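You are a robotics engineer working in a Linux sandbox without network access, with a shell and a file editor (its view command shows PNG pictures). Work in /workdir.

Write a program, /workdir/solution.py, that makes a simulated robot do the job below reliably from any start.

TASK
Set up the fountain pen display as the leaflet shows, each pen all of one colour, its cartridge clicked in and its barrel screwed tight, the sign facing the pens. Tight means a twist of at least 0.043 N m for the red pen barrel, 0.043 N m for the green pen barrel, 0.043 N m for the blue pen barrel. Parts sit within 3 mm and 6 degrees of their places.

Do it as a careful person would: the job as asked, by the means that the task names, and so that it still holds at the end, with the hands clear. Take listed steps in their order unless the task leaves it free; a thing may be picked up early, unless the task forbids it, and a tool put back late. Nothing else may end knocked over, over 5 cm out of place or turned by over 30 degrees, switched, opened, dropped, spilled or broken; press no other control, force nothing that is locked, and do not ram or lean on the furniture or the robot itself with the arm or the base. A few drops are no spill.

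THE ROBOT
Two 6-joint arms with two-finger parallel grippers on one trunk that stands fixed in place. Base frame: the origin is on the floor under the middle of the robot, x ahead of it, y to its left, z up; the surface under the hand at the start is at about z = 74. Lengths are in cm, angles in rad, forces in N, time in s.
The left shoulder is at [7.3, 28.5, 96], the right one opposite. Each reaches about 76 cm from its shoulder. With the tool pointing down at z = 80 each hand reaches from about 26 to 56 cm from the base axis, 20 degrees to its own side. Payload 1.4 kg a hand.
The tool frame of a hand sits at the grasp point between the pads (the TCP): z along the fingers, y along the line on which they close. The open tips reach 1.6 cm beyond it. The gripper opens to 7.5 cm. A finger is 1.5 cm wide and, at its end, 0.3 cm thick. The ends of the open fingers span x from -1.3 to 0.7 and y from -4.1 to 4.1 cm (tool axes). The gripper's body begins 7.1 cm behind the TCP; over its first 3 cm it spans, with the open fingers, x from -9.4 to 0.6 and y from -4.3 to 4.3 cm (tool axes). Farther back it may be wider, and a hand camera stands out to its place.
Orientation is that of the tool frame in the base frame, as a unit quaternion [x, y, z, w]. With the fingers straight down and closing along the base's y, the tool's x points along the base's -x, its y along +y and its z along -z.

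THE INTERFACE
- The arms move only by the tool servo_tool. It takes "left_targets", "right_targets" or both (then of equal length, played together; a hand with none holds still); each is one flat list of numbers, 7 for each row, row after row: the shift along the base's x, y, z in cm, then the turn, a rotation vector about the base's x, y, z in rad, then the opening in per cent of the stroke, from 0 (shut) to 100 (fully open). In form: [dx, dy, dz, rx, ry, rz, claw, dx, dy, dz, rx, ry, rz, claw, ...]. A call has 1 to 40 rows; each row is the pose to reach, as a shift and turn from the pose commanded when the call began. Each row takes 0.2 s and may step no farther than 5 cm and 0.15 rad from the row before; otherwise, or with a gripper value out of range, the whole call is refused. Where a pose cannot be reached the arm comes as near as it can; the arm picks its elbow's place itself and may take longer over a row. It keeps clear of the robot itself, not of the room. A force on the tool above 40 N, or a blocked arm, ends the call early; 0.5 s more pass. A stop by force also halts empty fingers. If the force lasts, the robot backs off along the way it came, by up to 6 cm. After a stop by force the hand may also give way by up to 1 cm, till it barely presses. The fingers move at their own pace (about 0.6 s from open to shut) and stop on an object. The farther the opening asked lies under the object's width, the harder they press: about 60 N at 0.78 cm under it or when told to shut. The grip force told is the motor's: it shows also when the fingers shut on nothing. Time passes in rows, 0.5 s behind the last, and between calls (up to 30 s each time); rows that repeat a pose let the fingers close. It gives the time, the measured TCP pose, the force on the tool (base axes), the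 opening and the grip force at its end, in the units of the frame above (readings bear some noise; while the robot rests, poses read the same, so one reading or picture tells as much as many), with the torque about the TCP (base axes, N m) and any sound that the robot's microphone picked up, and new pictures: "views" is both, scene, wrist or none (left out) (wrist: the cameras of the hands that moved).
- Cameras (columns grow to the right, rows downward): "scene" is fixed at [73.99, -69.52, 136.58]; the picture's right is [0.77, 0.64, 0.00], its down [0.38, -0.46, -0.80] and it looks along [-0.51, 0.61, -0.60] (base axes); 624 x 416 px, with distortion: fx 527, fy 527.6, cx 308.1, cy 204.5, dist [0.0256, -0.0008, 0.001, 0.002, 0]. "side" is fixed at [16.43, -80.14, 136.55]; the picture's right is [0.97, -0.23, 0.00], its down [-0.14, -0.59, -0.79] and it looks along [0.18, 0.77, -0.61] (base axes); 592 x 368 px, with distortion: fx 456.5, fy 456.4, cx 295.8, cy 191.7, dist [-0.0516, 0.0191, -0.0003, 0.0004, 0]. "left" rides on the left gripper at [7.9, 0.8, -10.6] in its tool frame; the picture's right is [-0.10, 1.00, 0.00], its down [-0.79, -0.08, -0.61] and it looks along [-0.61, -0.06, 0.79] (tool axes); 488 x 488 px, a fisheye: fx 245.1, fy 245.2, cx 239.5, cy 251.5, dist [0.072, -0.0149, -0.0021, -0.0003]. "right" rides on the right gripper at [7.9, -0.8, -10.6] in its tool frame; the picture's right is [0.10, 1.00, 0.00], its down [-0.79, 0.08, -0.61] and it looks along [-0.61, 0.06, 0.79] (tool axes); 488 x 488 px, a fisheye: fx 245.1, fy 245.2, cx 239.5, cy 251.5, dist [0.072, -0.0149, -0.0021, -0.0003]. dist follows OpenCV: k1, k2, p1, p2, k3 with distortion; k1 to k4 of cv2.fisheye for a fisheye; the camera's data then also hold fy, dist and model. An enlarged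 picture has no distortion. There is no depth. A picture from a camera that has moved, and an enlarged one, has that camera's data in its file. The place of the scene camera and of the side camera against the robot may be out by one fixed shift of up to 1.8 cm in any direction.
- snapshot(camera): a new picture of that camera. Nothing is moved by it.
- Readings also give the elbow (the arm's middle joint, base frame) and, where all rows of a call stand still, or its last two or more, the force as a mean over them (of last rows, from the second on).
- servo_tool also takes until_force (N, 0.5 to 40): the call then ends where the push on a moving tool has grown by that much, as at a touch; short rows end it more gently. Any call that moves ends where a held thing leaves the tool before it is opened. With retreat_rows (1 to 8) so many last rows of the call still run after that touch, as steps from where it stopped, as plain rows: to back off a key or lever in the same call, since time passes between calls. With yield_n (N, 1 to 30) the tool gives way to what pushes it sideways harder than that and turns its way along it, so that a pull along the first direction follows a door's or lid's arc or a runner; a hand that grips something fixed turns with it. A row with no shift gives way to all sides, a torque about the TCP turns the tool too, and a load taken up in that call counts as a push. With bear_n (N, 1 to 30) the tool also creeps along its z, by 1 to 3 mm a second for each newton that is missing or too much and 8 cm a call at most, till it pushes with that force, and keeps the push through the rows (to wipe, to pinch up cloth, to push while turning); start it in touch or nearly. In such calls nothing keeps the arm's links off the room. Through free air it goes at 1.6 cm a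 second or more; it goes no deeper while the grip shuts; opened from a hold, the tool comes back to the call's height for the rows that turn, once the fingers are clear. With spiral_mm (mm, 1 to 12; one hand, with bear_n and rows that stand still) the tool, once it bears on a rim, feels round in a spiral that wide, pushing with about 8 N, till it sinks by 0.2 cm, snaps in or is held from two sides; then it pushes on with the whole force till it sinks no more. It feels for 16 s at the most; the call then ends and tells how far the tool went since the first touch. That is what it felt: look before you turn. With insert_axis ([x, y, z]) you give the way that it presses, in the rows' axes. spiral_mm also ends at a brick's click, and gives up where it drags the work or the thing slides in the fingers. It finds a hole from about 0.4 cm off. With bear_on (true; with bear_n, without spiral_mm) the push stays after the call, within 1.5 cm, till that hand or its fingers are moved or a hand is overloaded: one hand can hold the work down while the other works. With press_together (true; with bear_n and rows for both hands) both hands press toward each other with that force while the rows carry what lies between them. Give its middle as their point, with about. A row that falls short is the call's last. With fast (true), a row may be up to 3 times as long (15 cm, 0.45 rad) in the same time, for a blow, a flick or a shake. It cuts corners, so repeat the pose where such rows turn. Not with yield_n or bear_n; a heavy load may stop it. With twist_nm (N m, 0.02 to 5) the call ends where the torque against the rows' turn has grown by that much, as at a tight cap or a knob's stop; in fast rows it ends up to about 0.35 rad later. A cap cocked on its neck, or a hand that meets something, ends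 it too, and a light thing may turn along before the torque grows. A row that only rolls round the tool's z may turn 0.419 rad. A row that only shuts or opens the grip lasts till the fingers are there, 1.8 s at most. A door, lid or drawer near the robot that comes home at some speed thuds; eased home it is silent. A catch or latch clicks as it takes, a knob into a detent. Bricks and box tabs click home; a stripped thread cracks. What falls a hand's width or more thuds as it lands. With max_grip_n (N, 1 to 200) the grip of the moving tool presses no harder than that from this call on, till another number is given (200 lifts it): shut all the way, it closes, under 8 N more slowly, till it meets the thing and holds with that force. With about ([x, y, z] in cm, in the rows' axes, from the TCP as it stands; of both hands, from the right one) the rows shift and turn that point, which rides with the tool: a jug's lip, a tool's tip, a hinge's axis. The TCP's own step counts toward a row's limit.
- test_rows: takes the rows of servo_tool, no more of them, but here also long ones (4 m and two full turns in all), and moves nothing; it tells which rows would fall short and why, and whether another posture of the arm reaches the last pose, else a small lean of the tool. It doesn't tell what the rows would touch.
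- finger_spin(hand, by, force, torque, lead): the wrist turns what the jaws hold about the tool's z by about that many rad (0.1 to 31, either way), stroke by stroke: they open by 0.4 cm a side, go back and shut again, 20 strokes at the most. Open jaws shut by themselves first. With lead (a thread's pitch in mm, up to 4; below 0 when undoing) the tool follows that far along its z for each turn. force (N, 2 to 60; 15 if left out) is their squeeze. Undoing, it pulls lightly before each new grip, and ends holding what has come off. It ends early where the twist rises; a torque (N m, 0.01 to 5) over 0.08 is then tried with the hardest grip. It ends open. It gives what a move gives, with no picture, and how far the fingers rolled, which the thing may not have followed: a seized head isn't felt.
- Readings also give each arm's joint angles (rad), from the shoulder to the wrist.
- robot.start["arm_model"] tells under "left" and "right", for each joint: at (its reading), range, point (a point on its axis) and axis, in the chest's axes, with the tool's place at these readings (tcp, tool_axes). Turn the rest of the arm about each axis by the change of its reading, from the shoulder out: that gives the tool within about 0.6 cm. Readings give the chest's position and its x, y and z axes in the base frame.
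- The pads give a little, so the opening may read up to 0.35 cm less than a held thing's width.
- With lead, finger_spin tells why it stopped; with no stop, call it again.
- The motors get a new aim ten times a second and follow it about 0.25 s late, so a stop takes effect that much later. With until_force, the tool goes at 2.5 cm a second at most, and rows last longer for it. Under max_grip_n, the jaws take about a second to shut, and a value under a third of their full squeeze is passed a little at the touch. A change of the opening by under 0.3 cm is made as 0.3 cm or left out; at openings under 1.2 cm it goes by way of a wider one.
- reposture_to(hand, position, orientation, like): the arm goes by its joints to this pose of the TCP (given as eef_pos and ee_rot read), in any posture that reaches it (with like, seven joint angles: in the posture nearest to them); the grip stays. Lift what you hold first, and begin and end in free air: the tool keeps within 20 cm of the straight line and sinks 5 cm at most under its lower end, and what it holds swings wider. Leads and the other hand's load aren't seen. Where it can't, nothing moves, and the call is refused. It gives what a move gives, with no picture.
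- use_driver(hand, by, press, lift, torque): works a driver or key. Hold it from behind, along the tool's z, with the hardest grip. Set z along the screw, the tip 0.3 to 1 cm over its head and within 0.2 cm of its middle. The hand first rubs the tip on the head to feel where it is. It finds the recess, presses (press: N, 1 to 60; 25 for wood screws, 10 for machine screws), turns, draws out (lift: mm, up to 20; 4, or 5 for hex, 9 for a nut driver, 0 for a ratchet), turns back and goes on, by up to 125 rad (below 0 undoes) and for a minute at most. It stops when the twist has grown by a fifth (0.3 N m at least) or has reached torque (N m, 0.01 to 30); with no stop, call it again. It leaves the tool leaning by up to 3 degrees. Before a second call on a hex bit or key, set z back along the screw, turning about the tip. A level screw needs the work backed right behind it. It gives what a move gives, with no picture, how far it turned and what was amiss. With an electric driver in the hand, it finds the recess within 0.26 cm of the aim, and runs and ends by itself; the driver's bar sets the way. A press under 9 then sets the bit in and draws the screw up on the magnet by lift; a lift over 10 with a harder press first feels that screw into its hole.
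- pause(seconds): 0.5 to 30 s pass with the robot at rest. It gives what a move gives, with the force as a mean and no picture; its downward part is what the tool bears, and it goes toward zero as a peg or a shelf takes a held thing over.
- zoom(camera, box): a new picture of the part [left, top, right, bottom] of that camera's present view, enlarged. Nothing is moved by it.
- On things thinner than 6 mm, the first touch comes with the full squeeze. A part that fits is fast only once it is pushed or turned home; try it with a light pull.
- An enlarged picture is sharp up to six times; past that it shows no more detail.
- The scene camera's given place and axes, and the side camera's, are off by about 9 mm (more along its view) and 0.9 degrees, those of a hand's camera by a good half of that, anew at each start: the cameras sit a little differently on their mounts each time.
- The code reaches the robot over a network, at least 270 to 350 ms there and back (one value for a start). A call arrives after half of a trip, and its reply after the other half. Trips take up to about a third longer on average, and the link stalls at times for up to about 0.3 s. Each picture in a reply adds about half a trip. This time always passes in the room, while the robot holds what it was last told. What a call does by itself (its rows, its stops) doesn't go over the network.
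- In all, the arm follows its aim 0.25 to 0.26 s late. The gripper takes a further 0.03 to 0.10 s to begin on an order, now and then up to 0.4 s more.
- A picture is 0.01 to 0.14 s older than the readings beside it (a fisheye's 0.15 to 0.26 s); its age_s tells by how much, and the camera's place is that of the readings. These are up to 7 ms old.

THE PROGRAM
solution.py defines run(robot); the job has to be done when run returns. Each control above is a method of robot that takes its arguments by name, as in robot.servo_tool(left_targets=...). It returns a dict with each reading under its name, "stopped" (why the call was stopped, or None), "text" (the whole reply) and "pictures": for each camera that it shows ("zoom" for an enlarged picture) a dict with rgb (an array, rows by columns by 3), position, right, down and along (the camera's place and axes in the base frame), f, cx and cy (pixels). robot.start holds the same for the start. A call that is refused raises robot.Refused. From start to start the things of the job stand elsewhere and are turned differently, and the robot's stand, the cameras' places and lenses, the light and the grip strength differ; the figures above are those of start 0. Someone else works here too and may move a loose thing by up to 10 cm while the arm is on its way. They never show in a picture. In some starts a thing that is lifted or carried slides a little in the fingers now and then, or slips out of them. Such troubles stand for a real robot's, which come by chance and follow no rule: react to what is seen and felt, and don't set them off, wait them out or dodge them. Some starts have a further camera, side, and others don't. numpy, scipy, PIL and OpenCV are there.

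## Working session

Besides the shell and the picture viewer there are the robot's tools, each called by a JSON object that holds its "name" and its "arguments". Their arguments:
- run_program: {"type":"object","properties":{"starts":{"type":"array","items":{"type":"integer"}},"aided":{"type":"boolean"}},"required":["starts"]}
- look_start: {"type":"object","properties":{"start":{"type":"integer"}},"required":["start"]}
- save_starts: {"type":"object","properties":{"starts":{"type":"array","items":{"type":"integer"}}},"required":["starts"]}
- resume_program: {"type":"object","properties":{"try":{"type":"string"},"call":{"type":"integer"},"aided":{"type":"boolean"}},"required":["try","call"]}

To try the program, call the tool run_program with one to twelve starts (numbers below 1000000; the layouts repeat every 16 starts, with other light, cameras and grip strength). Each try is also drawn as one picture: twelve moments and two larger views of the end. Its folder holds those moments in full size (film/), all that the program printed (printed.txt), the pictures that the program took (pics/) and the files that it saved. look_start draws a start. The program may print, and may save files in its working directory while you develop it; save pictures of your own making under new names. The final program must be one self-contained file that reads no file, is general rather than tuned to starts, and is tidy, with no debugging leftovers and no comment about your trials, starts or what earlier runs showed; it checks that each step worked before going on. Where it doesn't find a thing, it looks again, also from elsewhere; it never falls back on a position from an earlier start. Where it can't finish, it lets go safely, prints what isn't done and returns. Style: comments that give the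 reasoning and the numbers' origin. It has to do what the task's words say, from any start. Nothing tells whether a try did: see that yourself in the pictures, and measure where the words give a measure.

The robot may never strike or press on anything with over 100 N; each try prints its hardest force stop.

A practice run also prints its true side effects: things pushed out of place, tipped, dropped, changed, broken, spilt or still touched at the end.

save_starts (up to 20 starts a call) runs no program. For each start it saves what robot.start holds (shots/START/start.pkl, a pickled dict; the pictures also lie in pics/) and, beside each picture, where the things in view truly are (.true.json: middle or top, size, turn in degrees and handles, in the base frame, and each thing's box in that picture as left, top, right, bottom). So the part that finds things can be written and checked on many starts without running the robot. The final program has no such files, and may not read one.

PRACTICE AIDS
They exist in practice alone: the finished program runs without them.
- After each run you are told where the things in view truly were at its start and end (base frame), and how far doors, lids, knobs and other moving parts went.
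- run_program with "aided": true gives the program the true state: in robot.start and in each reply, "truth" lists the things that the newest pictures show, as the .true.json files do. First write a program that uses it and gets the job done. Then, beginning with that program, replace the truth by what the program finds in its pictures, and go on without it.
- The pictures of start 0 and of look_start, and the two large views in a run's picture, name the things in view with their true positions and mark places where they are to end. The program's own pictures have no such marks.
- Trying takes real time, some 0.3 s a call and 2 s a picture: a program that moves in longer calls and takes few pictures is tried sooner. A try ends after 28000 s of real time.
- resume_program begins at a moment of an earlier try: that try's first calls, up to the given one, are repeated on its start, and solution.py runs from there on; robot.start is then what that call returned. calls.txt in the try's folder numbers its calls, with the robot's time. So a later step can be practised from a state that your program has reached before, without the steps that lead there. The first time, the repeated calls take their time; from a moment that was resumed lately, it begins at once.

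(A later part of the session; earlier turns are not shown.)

```bash
cd /workdir && cat src/40_things.py
```

```text
# ----------------------------------------------------------------------------------------------
# The things. Their sizes are measured off enlarged pictures. Each has its z up when it stands
# as it should, the boxes that it fills, its outline, and the patches by which it is searched for.
# ----------------------------------------------------------------------------------------------

TABLE = 74.0
COLOURS = ("red", "green", "blue")
HERE = np.eye(4)


class Thing:
    plane = 0.0      # height over the table at which its patches show
    patches = []     # (shade, weight, (x from, x to, y from, y to)) in a view from above
    grain = 0.5      # cm for a pixel of that view
    yaws = np.arange(0, 180, 7.5) * DEG  # how the patches may be turned there
    turns = (0, math.pi)                 # and the thing against them
    reach = 1.8      # cm by which its outline may then be off
    marks = []       # (point, shades): where it must show one of these
    reversed = spin(2, math.pi)          # how it may be taken for itself, turned round
    sure = 0.7       # the share of its outline that must fit when it is searched for

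    def __init__(self, name):
        self.name, self.node, self.parent, self.known, self.shoved = name, None, None, False, False

    def pose(self):
        return self.node.value if self.parent is None else self.parent.pose() @ self.node.value

    def nodes(self):
        return [self.node] + ([] if self.parent is None else self.parent.nodes())

    def block(self):
        """The thing on the table that it stands in, or itself."""
        return self.parent.block() if isinstance(self.parent, Thing) else self

    def placed_boxes(self):
        T = self.pose()
        return [(T @ local, low, high) for local, low, high in self.boxes]

    def corners(self):
        return np.vstack([apply(T, box_corners(low, high)) for T, low, high in self.placed_boxes()])

    def middle(self):
        return self.corners().mean(axis=0)

    def outline(self, eye):
        return self.edges

    def resting(self, x, y, yaw):
        """Its pose on the table, when its patches lie at this place."""
        return upright(x, y, TABLE - self.boxes[0][1][2], yaw)

    def settled(self, T):
        """The pose on the table that is nearest to T."""
        return self.resting(T[0, 3], T[1, 3], yaw_of(T))

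    def doubt(self, T, shift_cm, yaw):
        """The covariance of its pose while it rests on the table."""
        return variances(shift_cm, shift_cm, 0.02, 0.0015, 0.0015, yaw)

    def play(self, size):
        """The covariance of a shift by about `size` cm, such as it can make where it is."""
        if self.parent is None:
            return self.doubt(self.pose(), size, size / 8) - self.doubt(self.pose(), 0, 0)
        spread = variances(*[size] * 3, *[size / 6] * 3)
        if not isinstance(self.parent, Thing):  # between two pads it swivels more easily still
            spread += carried(shift(*-PAD) @ self.node.value, variances(0, 0, 0, 0, size / 3, 0))
        return spread


def top_of(block):
    """The height of a block's top; None stands for the table."""
    return TABLE if block is None else block.pose()[2, 3]


def spot(shade, half_x, half_y, rim):
    """Patches for a rectangle of one shade, with other shades around it."""
    ratio = half_x * half_y / ((half_x + rim) * (half_y + rim) - half_x * half_y)
    return [(shade, 1 + 0.6 * ratio, (-half_x, half_x, -half_y, half_y)),
            (shade, -0.6 * (1 + ratio), (-half_x - rim, half_x + rim, -half_y - rim, half_y + rim))]


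class Stand(Thing):
    """Its frame lies in the middle of its top; the pens stand toward -y."""

    SOCKETS = {"red": (-9.2, -2.0), "green": (-3.4, -2.0), "blue": (2.4, -2.0)}
    SLOT, RECESS = (-3.4, 3.6), (8.85, -1.2)
    boxes = [(HERE, (-12.5, -5, -4), (12.5, 5, 0))]
    plane, patches = 2.5, spot("wood", 12.5, 5, 2.5)
    edges = np.vstack(
        [polygon_edge(rectangle(0, 0, 0, 12.5, 5), ANY, 0.6, 0.6),
         polygon_edge(rectangle(*SLOT, 0, 7.05, 0.23), LIGHTER, 0.6),
         polygon_edge(rectangle(*RECESS, 0, 2.05, 2.05), ANY, 0.4, 0.6)]
        + [polygon_edge(hexagon(x, y, 0, 1.3), LIGHTER, 0.18) for x, y in SOCKETS.values()]
        + [circle_edge((x, y - 2, 0.01), 0.5, unit(to_wood), 12, 0.5) for (x, y), to_wood
           in zip(SOCKETS.values(), [(-0.3, 0.6, 0.1), (0.9, 0.1, 0.1), (0.75, 0.45, -0.5)])])


class NibHolder(Thing):
    """The block that the sign starts in, leaning back in its slot."""

    SIGN = shift(0, 3.5, -1.0) @ spin(0, -3 * DEG)
    boxes = [(HERE, (-8.5, -6, -3.8), (8.5, 6, 0))]
    plane, patches = 3.0, spot("white", 8.5, 6, 2.5)
    marks = [((x, y, 0), ("white",)) for x in (-7, -2.6, 2.6, 7) for y in (-4.5, 0)]
    edges = np.vstack([circle_edge((x, -3, 0), 0.75, LIGHTER, 20, 1.5) for x in (-5.2, 0, 5.2)])

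    def outline(self, eye):
        return np.vstack([self.edges, box_edges(eye, *self.boxes[0][1:], 0.5, 0.3)])


class BarrelHolder(Thing):
    """A plate with holes for the cartridges (toward -y) and pegs for the barrels."""

    PLACES = (-5.2, 0.0, 5.2)
    boxes = [(HERE, (-8.5, -6, -2.0), (8.5, 6, 0))]
    plane, patches = 1.8, spot("white", 8.5, 6, 2.5)

    @property
    def marks(self):
        """Till it has been found, its barrels tell it from the other block."""
        return [] if self.known else [((x, 3, z), COLOURS) for x in self.PLACES for z in (0.7, 1.8, 3)]

    def outline(self, eye):
        plate = box_edges(eye, *self.boxes[0][1:], 0.4, 0.3)
        if self.known:
            return plate
        return np.vstack([plate] + [flanks(eye - (x, 3, 0), (0.3, 0.77), (5.5, 0.77), ANY, 0.4, 0.6)
                                    + np.r_[x, 3, np.zeros(11)] for x in self.PLACES])


class Leaflet(Thing):
    """A board on an easel, only ever in the way. Its frame lies in its lower edge."""

    BOARD = spin(0, -28 * DEG)
    boxes = [(BOARD, (-21, 0, 0), (21, 0.6, 29.7)), (HERE, (-21, 0, 0), (21, 19.3, 0.5))]
    patches = [("table", 1.0, (-20, 20, -1.6, 0)), ("table", -1.0, (-20, 20, 0, 2.4))]
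    yaws, turns, sure = np.arange(-135, -44, 3) * DEG, (0,), 0.4
    edges = polygon_edge(apply(BOARD, [(-21, 0, 0.2), (21, 0, 0.2), (21, 0, 29.7), (-21, 0, 29.7)]), ANY, 1.0)

    def resting(self, x, y, yaw):
        return upright(x, y, TABLE, yaw)


class Part(Thing):
    """A thing that has to be set in a place: `seat`, in the frame of the thing `base`.

    It is free above its seat from the height `clear` on, and a close fit below `entry`.
    """

    fold = 1        # how many times in a turn about its z it looks the same
    squeeze = 25    # N
    flats = (None, 0, 0)  # the width across its flat sides, the first one's direction, their spacing
    handle = 0.0    # a hand that is to set it in place must hold it above this height
    rest = 0.0      # how far it is raised from its resting pose when it has to be put down
    close_fit = 0.0  # the height on it at which the close fit begins
    leans = inset = None  # for a part that goes in corner first: how it leans, how far in the corner lands
    passing_grips = []    # by which one hand holds it while the other changes its grip
    base = seat = None
    home = None           # the holder that it stood in at first, and its pose there
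    turned = 0

    def seats(self):
        return self.base.pose() @ self.seat @ spin(2, 2 * math.pi * np.arange(self.fold) / self.fold)

    def place(self):
        """The one of its like seats that it is meant for."""
        return self.seats()[self.turned]

    def turn_for(self, seat):
        self.turned = self.turned if seat is None else seat
        return seat is not None

    def tool_over(self, height):
        """The pose of the hand that holds it, when it is this high over its place."""
        return shift(z=height) @ self.place() @ inv(self.node.value)

    def offset(self):
        """How far the start of its close fit is from where it should end up."""
        return apply(self.pose(), self.close_fit * EZ) - apply(self.place(), self.close_fit * EZ)

    def lies(self):
        return False

    def sunk(self):
        """Whether it has gone in past the rim of its seat."""
        off = self.offset()
        return not self.lies() and norm(off[:2]) < 0.45 and off[2] < self.entry - 0.35

    def grip_frame(self):
        """The pose that its grips are counted from."""
        return self.pose()

    def pick_grips(self):
        return self.grips

    def held_by_end(self):
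        """Whether a hand holds it from above, as it must to set it in place."""
        T = self.node.value
        return T[2, 2] < 0.1 and abs(T[1, 2]) < 0.3 and apply(inv(T), PAD)[2] > self.handle

    def face(self, direction, width):
        """The way across it, near this direction of its frame, in which the pads come to lie."""
        angle = math.atan2(direction[1], direction[0])
        if width == self.flats[0]:
            angle -= wrap(angle - self.flats[1], self.flats[2])
        return np.array([math.cos(angle), math.sin(angle), 0])


class Rod(Part):
    """A slim part of one colour, with its frame at its lower end."""

    grain, yaws, reach = 0.25, np.arange(0, 180, 15) * DEG, 0.5
    fold = 24

    def __init__(self, colour):
        super().__init__(f"{colour} {self.kind}")
        self.colour, self.leaving = colour, LEAVING[colour]
        self.patches = spot(colour, (self.dyed[1] - self.dyed[0]) / 2, 0.85 * self.radius, 0.7)
        self.plane, self.reversed = 1.3 * self.radius, about(np.mean(self.dyed) * EZ, spin(0, math.pi))
        self.marks = [((0, 0, z), (colour,)) for z in np.interp([0.15, 0.3, 0.45, 0.6], [0, 1], self.dyed)]

    def resting(self, x, y, yaw):
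        return upright(x, y, TABLE + self.radius, yaw) @ spin(1, math.pi / 2) @ shift(z=-np.mean(self.dyed))

    def settled(self, T):
        middle = apply(T, np.mean(self.dyed) * EZ)
        return pose(swing(T[:3, 2], unit(T[:3, 2] * (1, 1, 0))) @ T[:3, :3],
                    (middle[0], middle[1], TABLE + self.radius)) @ shift(z=-np.mean(self.dyed))

    def doubt(self, T, shift_cm, yaw):
        level = carried(pose(T[:3, :3]), variances(shift_cm, shift_cm, 0.06, 0.015, 0.015, yaw))
        return level + variances(0, 0, 0, 0, 0, 0.3)

    def lies(self):
        return not isinstance(self.parent, Arm) and lean_of(self.pose()) > 1

    def grip_frame(self):
        """Lying, it is gripped from above however it has rolled."""
        T = self.pose()
        return T @ spin(2, math.atan2(-T[2, 1], -T[2, 0])) if self.lies() else T

    def pick_grips(self):
        return self.lying_grips if self.lies() else self.grips


def post(radius, low, high):
    return HERE, (-radius, -radius, low), (radius, radius, high)


class Nib(Rod):
    """From its point up: nib and feed, the coloured hexagon, a steel collar, the threaded spigot."""

    kind, radius, length, dyed = "nib unit", 0.73, 5.8, (1.86, 4.6)
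    FLATS, RIM, COLLAR, SPIGOT = 1.26, 0.775, 4.9, 0.555
    boxes = [post(0.35, 0, 1.86), post(0.64, 1.86, 4.6), post(RIM, 4.6, COLLAR), post(SPIGOT, COLLAR, length)]
    fold, squeeze = 6, 45
    clear, entry, close_fit, handle = 3.1, 1.24, 1.86, 4.5
    grips = all_round(top_grips(COLLAR + 0.12, 2 * SPIGOT), 24, fold)
    # Close by a wall there may be room for the fingers only at the spigot, or at the feed.
    lying_grips = (table_grips([(2.7, 0), (3.5, 0.6)], radius, FLATS) + table_grips([(1.1, 1.5)], radius, 0.7, True)
                   + table_grips([(5.55, 0), (5.8, 0.4)], radius, 2 * SPIGOT, True))

    def outline(self, eye):
        low, high = self.dyed
        ridges = hexagon(0, 0, 0, self.FLATS)
        facing = (ridges + np.roll(ridges, -1, axis=0)) / 2
        shown = facing @ eye > (self.FLATS / 2) ** 2
        above = eye[2] > self.length + 0.3 * math.hypot(eye[0], eye[1])
        parts = [flanks(eye, (self.COLLAR, self.SPIGOT), (self.length, self.SPIGOT), ANY, 0.15, 0.7),
                 flanks(eye, (high, self.RIM), (self.COLLAR, self.RIM), ANY, 0.1, 0.5),
                 near_arc(eye, self.COLLAR, self.RIM, None if above else EZ, ANY, 0.4, 4.0 if above else 2.1),
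                 near_arc(eye, self.length, self.SPIGOT, None if above else EZ, ANY, 0.5, 6.2 if above else 2.1),
                 near_arc(eye, high, self.RIM if eye[2] > high else 0.66, EZ, self.leaving)]
        for k, (ridge, after) in enumerate(zip(ridges, np.roll(ridges, -1, axis=0))):
            if shown[k] != shown[k - 1]:
                parts.append(line_edge(ridge + (low + 0.2) * EZ, ridge + (high - 0.3) * EZ, ridge, self.leaving, 0.13))
            # The hexagon ends in a short chamfer. Seen from the point, its colour ends at the far side.
            if shown[k] == (eye[2] > low - 0.1 * norm(eye)):
                parts.append(line_edge(0.9 * ridge + low * EZ, 0.9 * after + low * EZ, -EZ, self.leaving, 0.15))
        if above:
            parts.append(circle_edge((0, 0, self.length), 0.37, LIGHTER, 16))
        return np.vstack(parts)

    def roll_in(self, view, T, hidden):
        """By how much it is turned about its axis against T, in the camera's frame, or None.

        The outline hardly tells, but the hexagon's faces differ in shade.
        """
        eye = inv(T)[:3, 3]
        degrees = round(math.atan2(eye[1], eye[0]) / DEG) + np.arange(-52, 53)
        z, angle = np.meshgrid(np.linspace(self.dyed[0] + 0.2, self.dyed[1] - 0.3, 16), degrees * DEG)
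        points = np.stack([self.radius * np.cos(angle), self.radius * np.sin(angle), z], -1)
        uv = view.pixels(apply(T, points))
        seen = view.shows(uv) & ~hidden(points.reshape(-1, 3), eye).reshape(z.shape)
        level, score = np.log(view.sample(uv, 1.0) + 14), np.zeros(60)
        for k in range(3, len(degrees) - 3):
            both = seen[k - 3] & seen[k + 3]
            if both.sum() >= 4:
                step = np.median((level[k + 3] - level[k - 3])[both], axis=0)
                score[degrees[k] % 60] += math.tanh(norm(step) / 0.4)
        best = int(score.argmax())
        score = np.roll(score, 30 - best)
        if score[30] < 0.06 + 1.6 * np.delete(score, np.arange(22, 39)).max():
            return None
        peak = np.maximum(score[24:37] - score[30] / 2, 0)
        return (best - 30 + np.average(np.arange(-6, 7), weights=peak)) * DEG


class Tube(Rod):
    """A round part: coloured, with a pale band. Its `sides` are the lines (height, radius) along which
    its colour ends, a little inside its true outline."""

    def seats(self):
        """The nib unit rocks in its socket, but rights itself under what is set on it."""
        T = self.base.pose()
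        return about(apply(T, Nib.length * EZ), pose(swing(T[:3, 2], EZ))) @ super().seats()

    def outline(self, eye):
        r, (below, above) = self.sides[0][1][1], self.band
        parts = [flanks(eye, low, high, self.leaving, self.length / 28) for low, high in self.sides]
        parts += [near_arc(eye, below, r, EZ, self.leaving), near_arc(eye, above, r, -EZ, self.leaving)]
        for way, (z, radius) in ((-1, self.sides[0][0]), (1, self.sides[-1][1])):
            facing = way * (eye[2] - z) > 0
            parts.append(near_arc(-eye if facing else eye, z, radius, way * EZ, self.leaving, 0.7))
        return np.vstack(parts)


class Cartridge(Tube):
    kind, radius, length, dyed, band = "cartridge", 0.35, 3.8, (0, 3.8), (3.0, 3.31)
    sides = [((0.0, 0.2), (0.18, 0.333)), ((0.18, 0.333), (3.0, 0.333)), ((3.31, 0.333), (3.8, 0.3))]
    boxes = [post(radius, 0, length)]
    in_holder = (-3, -1)
    clicked, pressed = False, 0  # whether it has been heard to snap in, and how often it has had the full push
    clear = entry = 0.9
    seat = shift(z=Nib.length - entry)
    grips = all_round(top_grips(2.1, 2 * radius), 24, 24)
    lying_grips = table_grips([(0.7, 0)], radius, 2 * radius)


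class Barrel(Tube):
    kind, radius, length, dyed, band = "barrel", 0.775, 8.4, (0, 8.4), (5.85, 6.2)
    sides = [((0.0, 0.76), (5.85, 0.76)), ((6.2, 0.76), (7.85, 0.63)), ((7.85, 0.63), (8.4, 0.39))]
    boxes = [post(radius, 0, length)]
    in_holder, squeeze, rest = (3, 0), 40, 90 * DEG  # laid flat, it would roll away
    THREAD = 0.3  # it comes to rest this far over the collar, and is drawn down in three turns
    turns_made = 0.0
    seat, entry = shift(z=Nib.COLLAR + THREAD), Nib.length - Nib.COLLAR - THREAD
    clear = entry + Cartridge.length - Cartridge.entry
    turning_grips = top_grips(4.4, 2 * radius)
    grips = all_round(turning_grips, 24, 24)
    lying_grips = table_grips([(2.4, 0), (1.2, 0.5)], radius, 2 * radius)


class Sign(Part):
    """Its frame lies in its lower edge; the print faces -y."""

    LOW, HIGH = (-7, -0.2, 0), (7, 0.2, 7.5)
    boxes = [(HERE, LOW, HIGH)]
    flats = (0.4, math.pi / 2, math.pi)
    clear = entry = 1.2
    seat = shift(*Stand.SLOT, -entry)
    squeeze, leans, inset = 50, np.array([8, 3, 0.8]) * DEG, np.array([0.4, 0.22])
    grips = all_round([Grip(shift(x=x) @ grip.T, 0.4, grip.cost + (x / 6) ** 2)
                       for x in (-5.5, -3, 0, 3, 5.5) for grip in top_grips(5.3, 0.4)]
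                      + [Grip(shift(x=-5.4) @ from_the_top(5, tilt), 0.4, 3) for tilt in (68, 78, 90, -30)], 2, 1)

    # Held by its lower edge or low by a side, it leaves the other hand room for any of these.
    passing_grips = all_round([Grip(shift(x, 0, 2.2) @ spin(1, angle) @ from_the_top(0, tilt), 0.4, abs(tilt) / 30)
                               for x, angle in ((-3, math.pi), (3, math.pi), (-4.8, -math.pi / 2), (4.8, math.pi / 2))
                               for tilt in (-25, 0, 25)], 2, 1)

    def play(self, size):
        """Flat between the pads, it can hardly but slide and swivel in its own plane."""
        if not isinstance(self.parent, Arm):
            return super().play(size)
        flex = min(size, 0.12)
        return carried(shift(*-PAD) @ self.node.value, variances(size, flex, size, flex / 6, size / 3, flex / 6))

    def pick_grips(self):
        """Out of easy reach it is pinched askew, and comes into line as it leaves the slot."""
        return self.grips + [grip.askew(apply(grip.T, (0, 0, 0.9)), 0, angle, 1 + (angle / 14) ** 2)
                             for grip in self.grips for angle in (-10, 10, -17, 17, -24, 24, -30, 30, -36, 36)]

    def outline(self, eye):
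        return box_edges(eye, self.LOW, self.HIGH, 0.35)


class Bottle(Part):
    """Its frame lies in the middle of its base."""

    SHOULDER, CAP, TOP, ROUND = 4.0, 1.32, 5.6, 0.4
    LABEL = [(-1.41, -2, 1.5), (1.41, -2, 1.5), (1.41, -2, 3.33), (-1.41, -2, 3.33)]
    boxes = [post(2, 0, SHOULDER), post(CAP, SHOULDER, TOP)]
    plane, grain, reach = 2.5, 0.4, 0.9
    yaws, turns = (0,), np.arange(0, 90, 22.5) * DEG
    patches = [("table", -1.0, (-2, 2, -2, 2)), ("table", 0.9, (-5.5, 5.5, -5.5, 5.5)), ("dark", 0.5, (-2, 2, -2, 2))]
    marks = [(corner, ("dark", "white", "blue")) for corner in rectangle(0, 0, SHOULDER, 1.3, 1.3)]
    fold, flats, sure = 4, (4.0, 0, math.pi / 2), 0.6
    clear = entry = 1.2
    seat = shift(*Stand.RECESS, -entry)
    leans, inset = np.array([6, 6, 0]) * DEG, np.array([0.35, 0.35])
    grips = all_round(top_grips(1.8, 4.0), 4, fold) + all_round(top_grips(SHOULDER + 0.25, 2 * CAP, 0.7), 24, fold)

    def outline(self, eye):
        labels = [polygon_edge(apply(turned, self.LABEL), -LIGHTER, 0.25)
                  for turned in spin(2, np.arange(4) * math.pi / 2) if unit(eye - 2.5 * EZ) @ turned[:3, 1] < -0.27]
        inner = 1.98 - self.ROUND
        body = skyline(eye, (-inner, -inner, self.ROUND), (inner, inner, self.SHOULDER - self.ROUND), self.ROUND, LIGHTER, 0.3)
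        body = body[~Boxes(self.boxes[1:]).hide(body[:, :3], eye, -0.05)]
        cap = np.vstack([circle_edge((0, 0, self.TOP - 0.1), self.CAP, ANY, 20),
                         flanks(eye, (self.SHOULDER + 0.1, self.CAP), (self.TOP - 0.15, self.CAP), ANY, 0.25)])
        # Against the dark glass the dark cap hardly shows.
        behind = cap[:, :3] + 20 * unit(cap[:, :3] - eye)
        cap[Boxes(self.boxes[:1]).hide(behind, eye, 0.0), 12] = 0.2
        return np.vstack(labels + [body, cap])
```

```bash
cd /workdir && cat dev/F dev/L dev/V | head -40; grep -n "slide_in\|TROUBLE\|CHECKPOINT" runs/032_start130/log.txt | tail -12
```

```text
#!/bin/bash
# dev/F RUN from to : log lines by number
sed -n "$2,$3p" $(ls -d /workdir/runs/$1* | tail -1)/log.txt | grep -v '  = \|sees \(stand\|nib holder\|barrel holder\) [01]\.[89]' | sed 's/  */ /g;s/\[ /[/g;s/ \]/]/g;s/\. / /g;s/\.\]/]/g;s/ su [0-9.]* d / d /;s/ q \[.*//' | cut -c1-140
#!/bin/bash
# dev/L [run] [from-pattern]: the log of a run, short
d=$(ls -d /workdir/runs/${1:-}* | tail -1); echo $d
if [ -n "$2" ]; then sed -n "/$2/,\$p" $d/log.txt; else cat $d/log.txt; fi | grep -v '  = \|^  File\|^    .*[~^]\{3\}\|^    try: return' | sed 's/  */ /g;s/\[ /[/g;s/ \]/]/g;s/\. / /g;s/\.\]/]/g' | cut -c1-170
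#!/bin/bash
# dev/V RUN cols scale n1 n2 ... : overlays by call number
d=$(ls -d /workdir/runs/$1* | tail -1); c=$2; s=$3; shift 3; fs=""
for n in "$@"; do fs="$fs $(ls $d/ov/$(printf %04d $n)_*)"; done
python /workdir/dev/mont.py /workdir/dev/a.png $c x$s $fs
1118: 525  924  CHECKPOINT 5 525
1273: 592 1022  CHECKPOINT 6 592
1490: 697 1278  CHECKPOINT 7 697
1675: 793 1534  CHECKPOINT 8 793
1774: 829 1590   TROUBLE the blue barrel rests on the cartridge
1955: 923 1819  CHECKPOINT 9 923
2002: 943 1855     > slide_in left sign
2079: 974 1895  CHECKPOINT 10 974
2112: 993 1931     > slide_in left bottle
2248:1065 2036   TROUBLE the bottle does not go into its place
2309:1097 2094     > slide_in left bottle
2349:1114 2120  CHECKPOINT 11 1114
```

```bash
cd /workdir && dev/F 032_start130 2100 2185; echo ....; dev/F 032_start130 2300 2345
```

```text
 988 1924 left sees bottle 0.77/151 d [0 -1 -0.5] r [0.2 0.2 0.5]
 988 1924 > set_in left bottle
 989 1931 left 26 rows at [58.7 21.2 86.4] miss mm [-0.2 -0.7 2.7]
 990 1931 left sees bottle 0.74/151 d [0.1 -0.1 0.5] r [-0.1 -0.1 0.2]
 991 1931 left sees bottle 0.78/149 d [-0 -0.1 -0] r [0 0 0]
 993 1931 side sees stand 1.00/66 d [-0 0 -0] r [-0 0 0]
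 993 1931 side sees bottle 0.96/143 d [-0.9 1.4 -0.3] r [-0 -0.1 -0.1]
 993 1931 > slide_in left bottle
 993 1931 > close_in left [0 0 1.5] 0.12
 994 1936 left 8 rows at [59 21.1 84.7] miss mm [1 0.1 0.2]
 995 1936 left sees bottle 0.80/151 d [-0 -0 -0.1] r [0 0 -0]
 997 1936 side sees bottle 0.84/111 d [-0.2 0.7 -0.1] r [-0.1 -0.1 -0]
 998 1940 left 7 rows at [59 21.1 84.8] miss mm [0.7 0.4 1.1]
 999 1940 left sees barrel holder 1.00/59 d [-0 -0.3 -0.1] r [-0 0 -0]
 999 1940 left sees bottle 0.80/151 d [-0 -0 -0.1] r [0 0 -0]
1001 1940 side sees bottle 0.85/112 d [-0.1 0.2 -0] r [-0 -0 -0]
1002 1945 left 7 rows at [58.9 21.1 84.8] miss mm [-0.1 0.4 0.2]
1003 1945 left sees barrel holder 1.00/63 d [0.1 -0.3 -0] r [-0 0 0]
1003 1945 left sees bottle 0.80/151 d [-0 -0 -0] r [0 0 0]
1005 1945 side sees bottle 0.85/112 d [-0 0.1 -0] r [-0 -0 0]
1006 1949 left 7 rows at [58.9 21.1 84.7] miss mm [-0.3 -0.1 -0.2]
1007 1949 left sees barrel holder 1.00/65 d [0.1 -0.1 0] r [0 0 0]
1007 1949 left sees bottle 0.80/151 d [-0 -0 -0] r [0 0 -0]
1009 1949 side sees bottle 0.83/112 d [-0 0.1 -0] r [-0 -0 -0]
1010 1953 left 6 rows at [59 21.1 83.9] miss mm [0.5 -0 -0.3]
1011 1960 left 28 rows at [59.2 20.7 83.5] miss mm [6.1 -6.9 10.2]
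1012 1961 left 3 rows at [59.3 20.6 83.7] miss mm [0.7 -0.6 2]
1013 1961 left sees barrel holder 1.00/43 d [-0.8 0.2 -0.5] r [-0 -0 -0.1]
1013 1961 left sees bottle 0.78/121 d [-0.9 3.1 -11.2] r [9.7 10.7 0.6]
1015 1961 side sees bottle 0.81/108 d [-0.3 0.2 -0.1] r [-0.2 -0.2 -0.4]
1016 1965 left 6 rows at [58.8 20.7 84.9] miss mm [-3.1 -0.6 -8.8]
1017 1965 left sees bottle 0.79/148 d [-0 0.4 -1.4] r [0.7 0.6 -0.2]
1017 1965 > close_in left [0 0 1.5] 0.12
1018 1968 left 9 rows at [58.8 21.6 84.7] miss mm [0.7 -0.5 5.4]
1019 1968 left sees bottle 0.86/150 d [0.2 -4.5 -2.7] r [1.4 0.2 -1.7]
1021 1968 side sees bottle 0.98/145 d [-1 1.1 -1] r [-0.3 -0.5 -0.2]
1022 1973 left 6 rows at [58.7 21.7 84.4] miss mm [0.4 -1.2 4.7]
1023 1979 left 28 rows at [59.4 22.6 84.8] miss mm [10.1 11.6 21.8]
1024 1981 left 3 rows at [59.5 22.7 85] miss mm [1.3 0.7 2.6]
1025 1981 left sees bottle 0.90/155 d [-0 0.3 -1.2] r [0.5 0.4 -0.2]
1027 1981 side sees bottle 0.95/145 d [-0.2 0.6 -0.6] r [-0.3 -0.3 0]
1028 1985 left 6 rows at [59.1 22.8 86.4] miss mm [-2.3 -0.4 -6.5]
1029 1985 left sees stand 1.00/63 d [-1 -0.5 -0.9] r [0.2 0 -0.1]
1029 1985 left sees bottle 0.75/155 d [0.1 0.3 -1.1] r [0.5 0.4 -0.1]
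1029 1985 > close_in left [0 0 1.5] 0.12
1030 1988 left 8 rows at [58.2 21 84.7] miss mm [-0.4 -0.7 1]
1031 1988 left sees bottle 0.82/155 d [-0 -0 0.1] r [-0 -0 0]
....
1094 2094 left sees bottle 0.90/100 d [0 0 -0.5] r [0.2 -0 0.1]
1095 2094 left MISSES nib holder 0.50/35
1095 2094 left sees bottle 0.96/99 d [-0 -0.1 -0.1] r [0.1 -0 -0]
1096 2094 scene sees bottle 1.00/119 d [-0.5 0.1 0.3] r [-0.3 0.1 -0.1]
1097 2094 side sees stand 1.00/61 d [-0 0 -0] r [-0 0 0]
1097 2094 side sees bottle 0.97/116 d [-0.1 0.6 0.2] r [-0.1 -0 0]
1097 2094 > slide_in left bottle
1097 2094 > close_in left [0 0 1.5] 0.12
1098 2099 left 7 rows at [59.4 20.3 85] miss mm [-0.2 0.8 3.3]
1099 2099 left sees nib holder 1.00/40 d [0.3 0.4 -0] r [0.1 0.1 0]
1099 2099 left sees bottle 0.97/100 d [-0 -0 0] r [0 -0 -0]
1100 2099 scene sees bottle 0.98/129 d [-0.2 0.1 0.1] r [-0.1 0 -0]
1101 2099 side sees stand 1.00/63 d [-0 -0 0] r [-0 0 -0]
1101 2099 side sees bottle 0.85/43 d [-0 0.2 0] r [-0 0 -0]
1102 2103 left 6 rows at [59.3 20.2 84] miss mm [-0.8 -0.6 0.5]
1103 2109 left 28 rows at [59.2 20.4 82.6] miss mm [1.1 -0.8 0]
1104 2111 left 3 rows at [59.2 20.3 82.7] miss mm [0.6 -0.4 1.1]
1105 2111 left sees nib holder 1.00/25 d [-0.1 0.6 0.5] r [0.1 -0 -0]
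1105 2111 left sees bottle 0.95/85 d [-0.2 0 -0.4] r [0.4 0.2 -0.2]
1106 2111 scene sees stand 1.00/56 d [0 -0 0] r [0 0 -0]
1106 2111 scene sees bottle 0.97/91 d [-0.3 -0 0] r [-0.3 -0 0]
1107 2111 side sees stand 1.00/57 d [0 -0 0] r [-0 -0 -0]
1107 2111 side sees bottle 0.96/90 d [0 0.2 -0] r [-0.1 -0 0]
1107 2111 > press_in left bottle
1107 2111 > push_home left bottle
1108 2114 left 4 rows at [59.1 20.4 82.5] miss mm [0 0.1 -1]
1109 2116 left 4 rows at [59.2 20.4 82.7] miss mm [0.9 -0.2 1.4]
1109 2116 > let_go left
1110 2118 left grip (3.9899999999999998,) -> gap 3.99 force 0.0
1110 2118 > rise left bottle
1111 2120 left 7 rows at [59.1 20.3 85.1] miss mm [-1.2 -0.2 -6.1]
1111 2120 > inspect left bottle
1112 2120 left sees nib holder 1.00/30 d [-0.2 -0.4 0] r [-0 -0 -0]
1112 2120 left sees bottle 0.98/104 d [-0.4 0.4 -0.1] r [0.5 -0.5 0.7]
1113 2120 scene sees bottle 0.98/98 d [0 -0.2 -0.1] r [-0.2 0.2 -0.2]
```

```bash
cd /workdir && dev/F 032_start130 2080 2100 | grep -v sees; echo ...; dev/F 032_start130 2185 2300 | grep -v "sees\|rows at" ; dev/V 032_start130 3 0.7 1007 1013 1025
```

```text
 974 1895 > persist bottle
 974 1895 > install bottle
 974 1895 > fetch bottle
 974 1895 > pick left bottle grip(tilt 59 w 2.64 span 2.64 c 2.3) 4.14
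 974 1895 > reach_for left bottle grip(tilt 59 w 2.64 span 2.64 c 2.3) 4.14
 975 1904 left 25 rows at [60 -15.3 85] miss mm [-4.5 -1.7 1.3]
 976 1904 > close_in left [0 0 1.6] 0.25
 977 1907 left 8 rows at [60.8 -15 81.9] miss mm [4 1.3 4.9]
 979 1910 left 7 rows at [60.6 -15.1 81.9] miss mm [2.7 -0.1 4.8]
 981 1913 left 7 rows at [60.3 -15 81.4] miss mm [-0.9 1 0.3]
 983 1916 left 7 rows at [60.6 -15.2 81.9] miss mm [2.1 -1.5 5.4]
 985 1918 left 5 rows at [60.3 -15.1 79.7] miss mm [-0.4 -0.2 1.2]
 985 1918 > shut_on left bottle grip(tilt 59 w 2.64 span 2.64 c 2.3)
 986 1921 left grip (0, 25) -> gap 2.57 force 21.8
 987 1924 left 9 rows at [59.8 -14.6 81.1] miss mm [-4.6 4.8 -27.6]
...
1041 2004 > close_in left [0 0 1.5] 0.12
1065 2036 TROUBLE the bottle does not go into its place
1065 2036 > recover bottle 1
1065 2036 > free_hands bottle
1065 2036 > back_off left
1068 2042 > track stand
1069 2042 > track nib holder
1070 2042 > track barrel holder
1072 2042 > install bottle
1072 2042 > fetch bottle
1072 2042 > hand_over left bottle {}
1072 2042 > hand_over left bottle {}
1072 2042 > lay_down left
1075 2055 > let_go left
1076 2056 left grip (3.9699999999999998,) -> gap 3.96 force 0.0
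1076 2056 > rise left bottle
1077 2058 > find [bottle]
1080 2063 > pick left bottle grip(tilt 30 w 2.64 span 2.64 c 0.9) 4.14
1080 2063 > reach_for left bottle grip(tilt 30 w 2.64 span 2.64 c 0.9) 4.14
1082 2071 > close_in left [0 0 1.6] 0.25
1086 2077 left MISSES barrel holder 0.55/33
1089 2083 > shut_on left bottle grip(tilt 30 w 2.64 span 2.64 c 0.9)
1090 2085 left grip (0, 25) -> gap 2.59 force 21.7
1092 2088 > set_in left bottle
```

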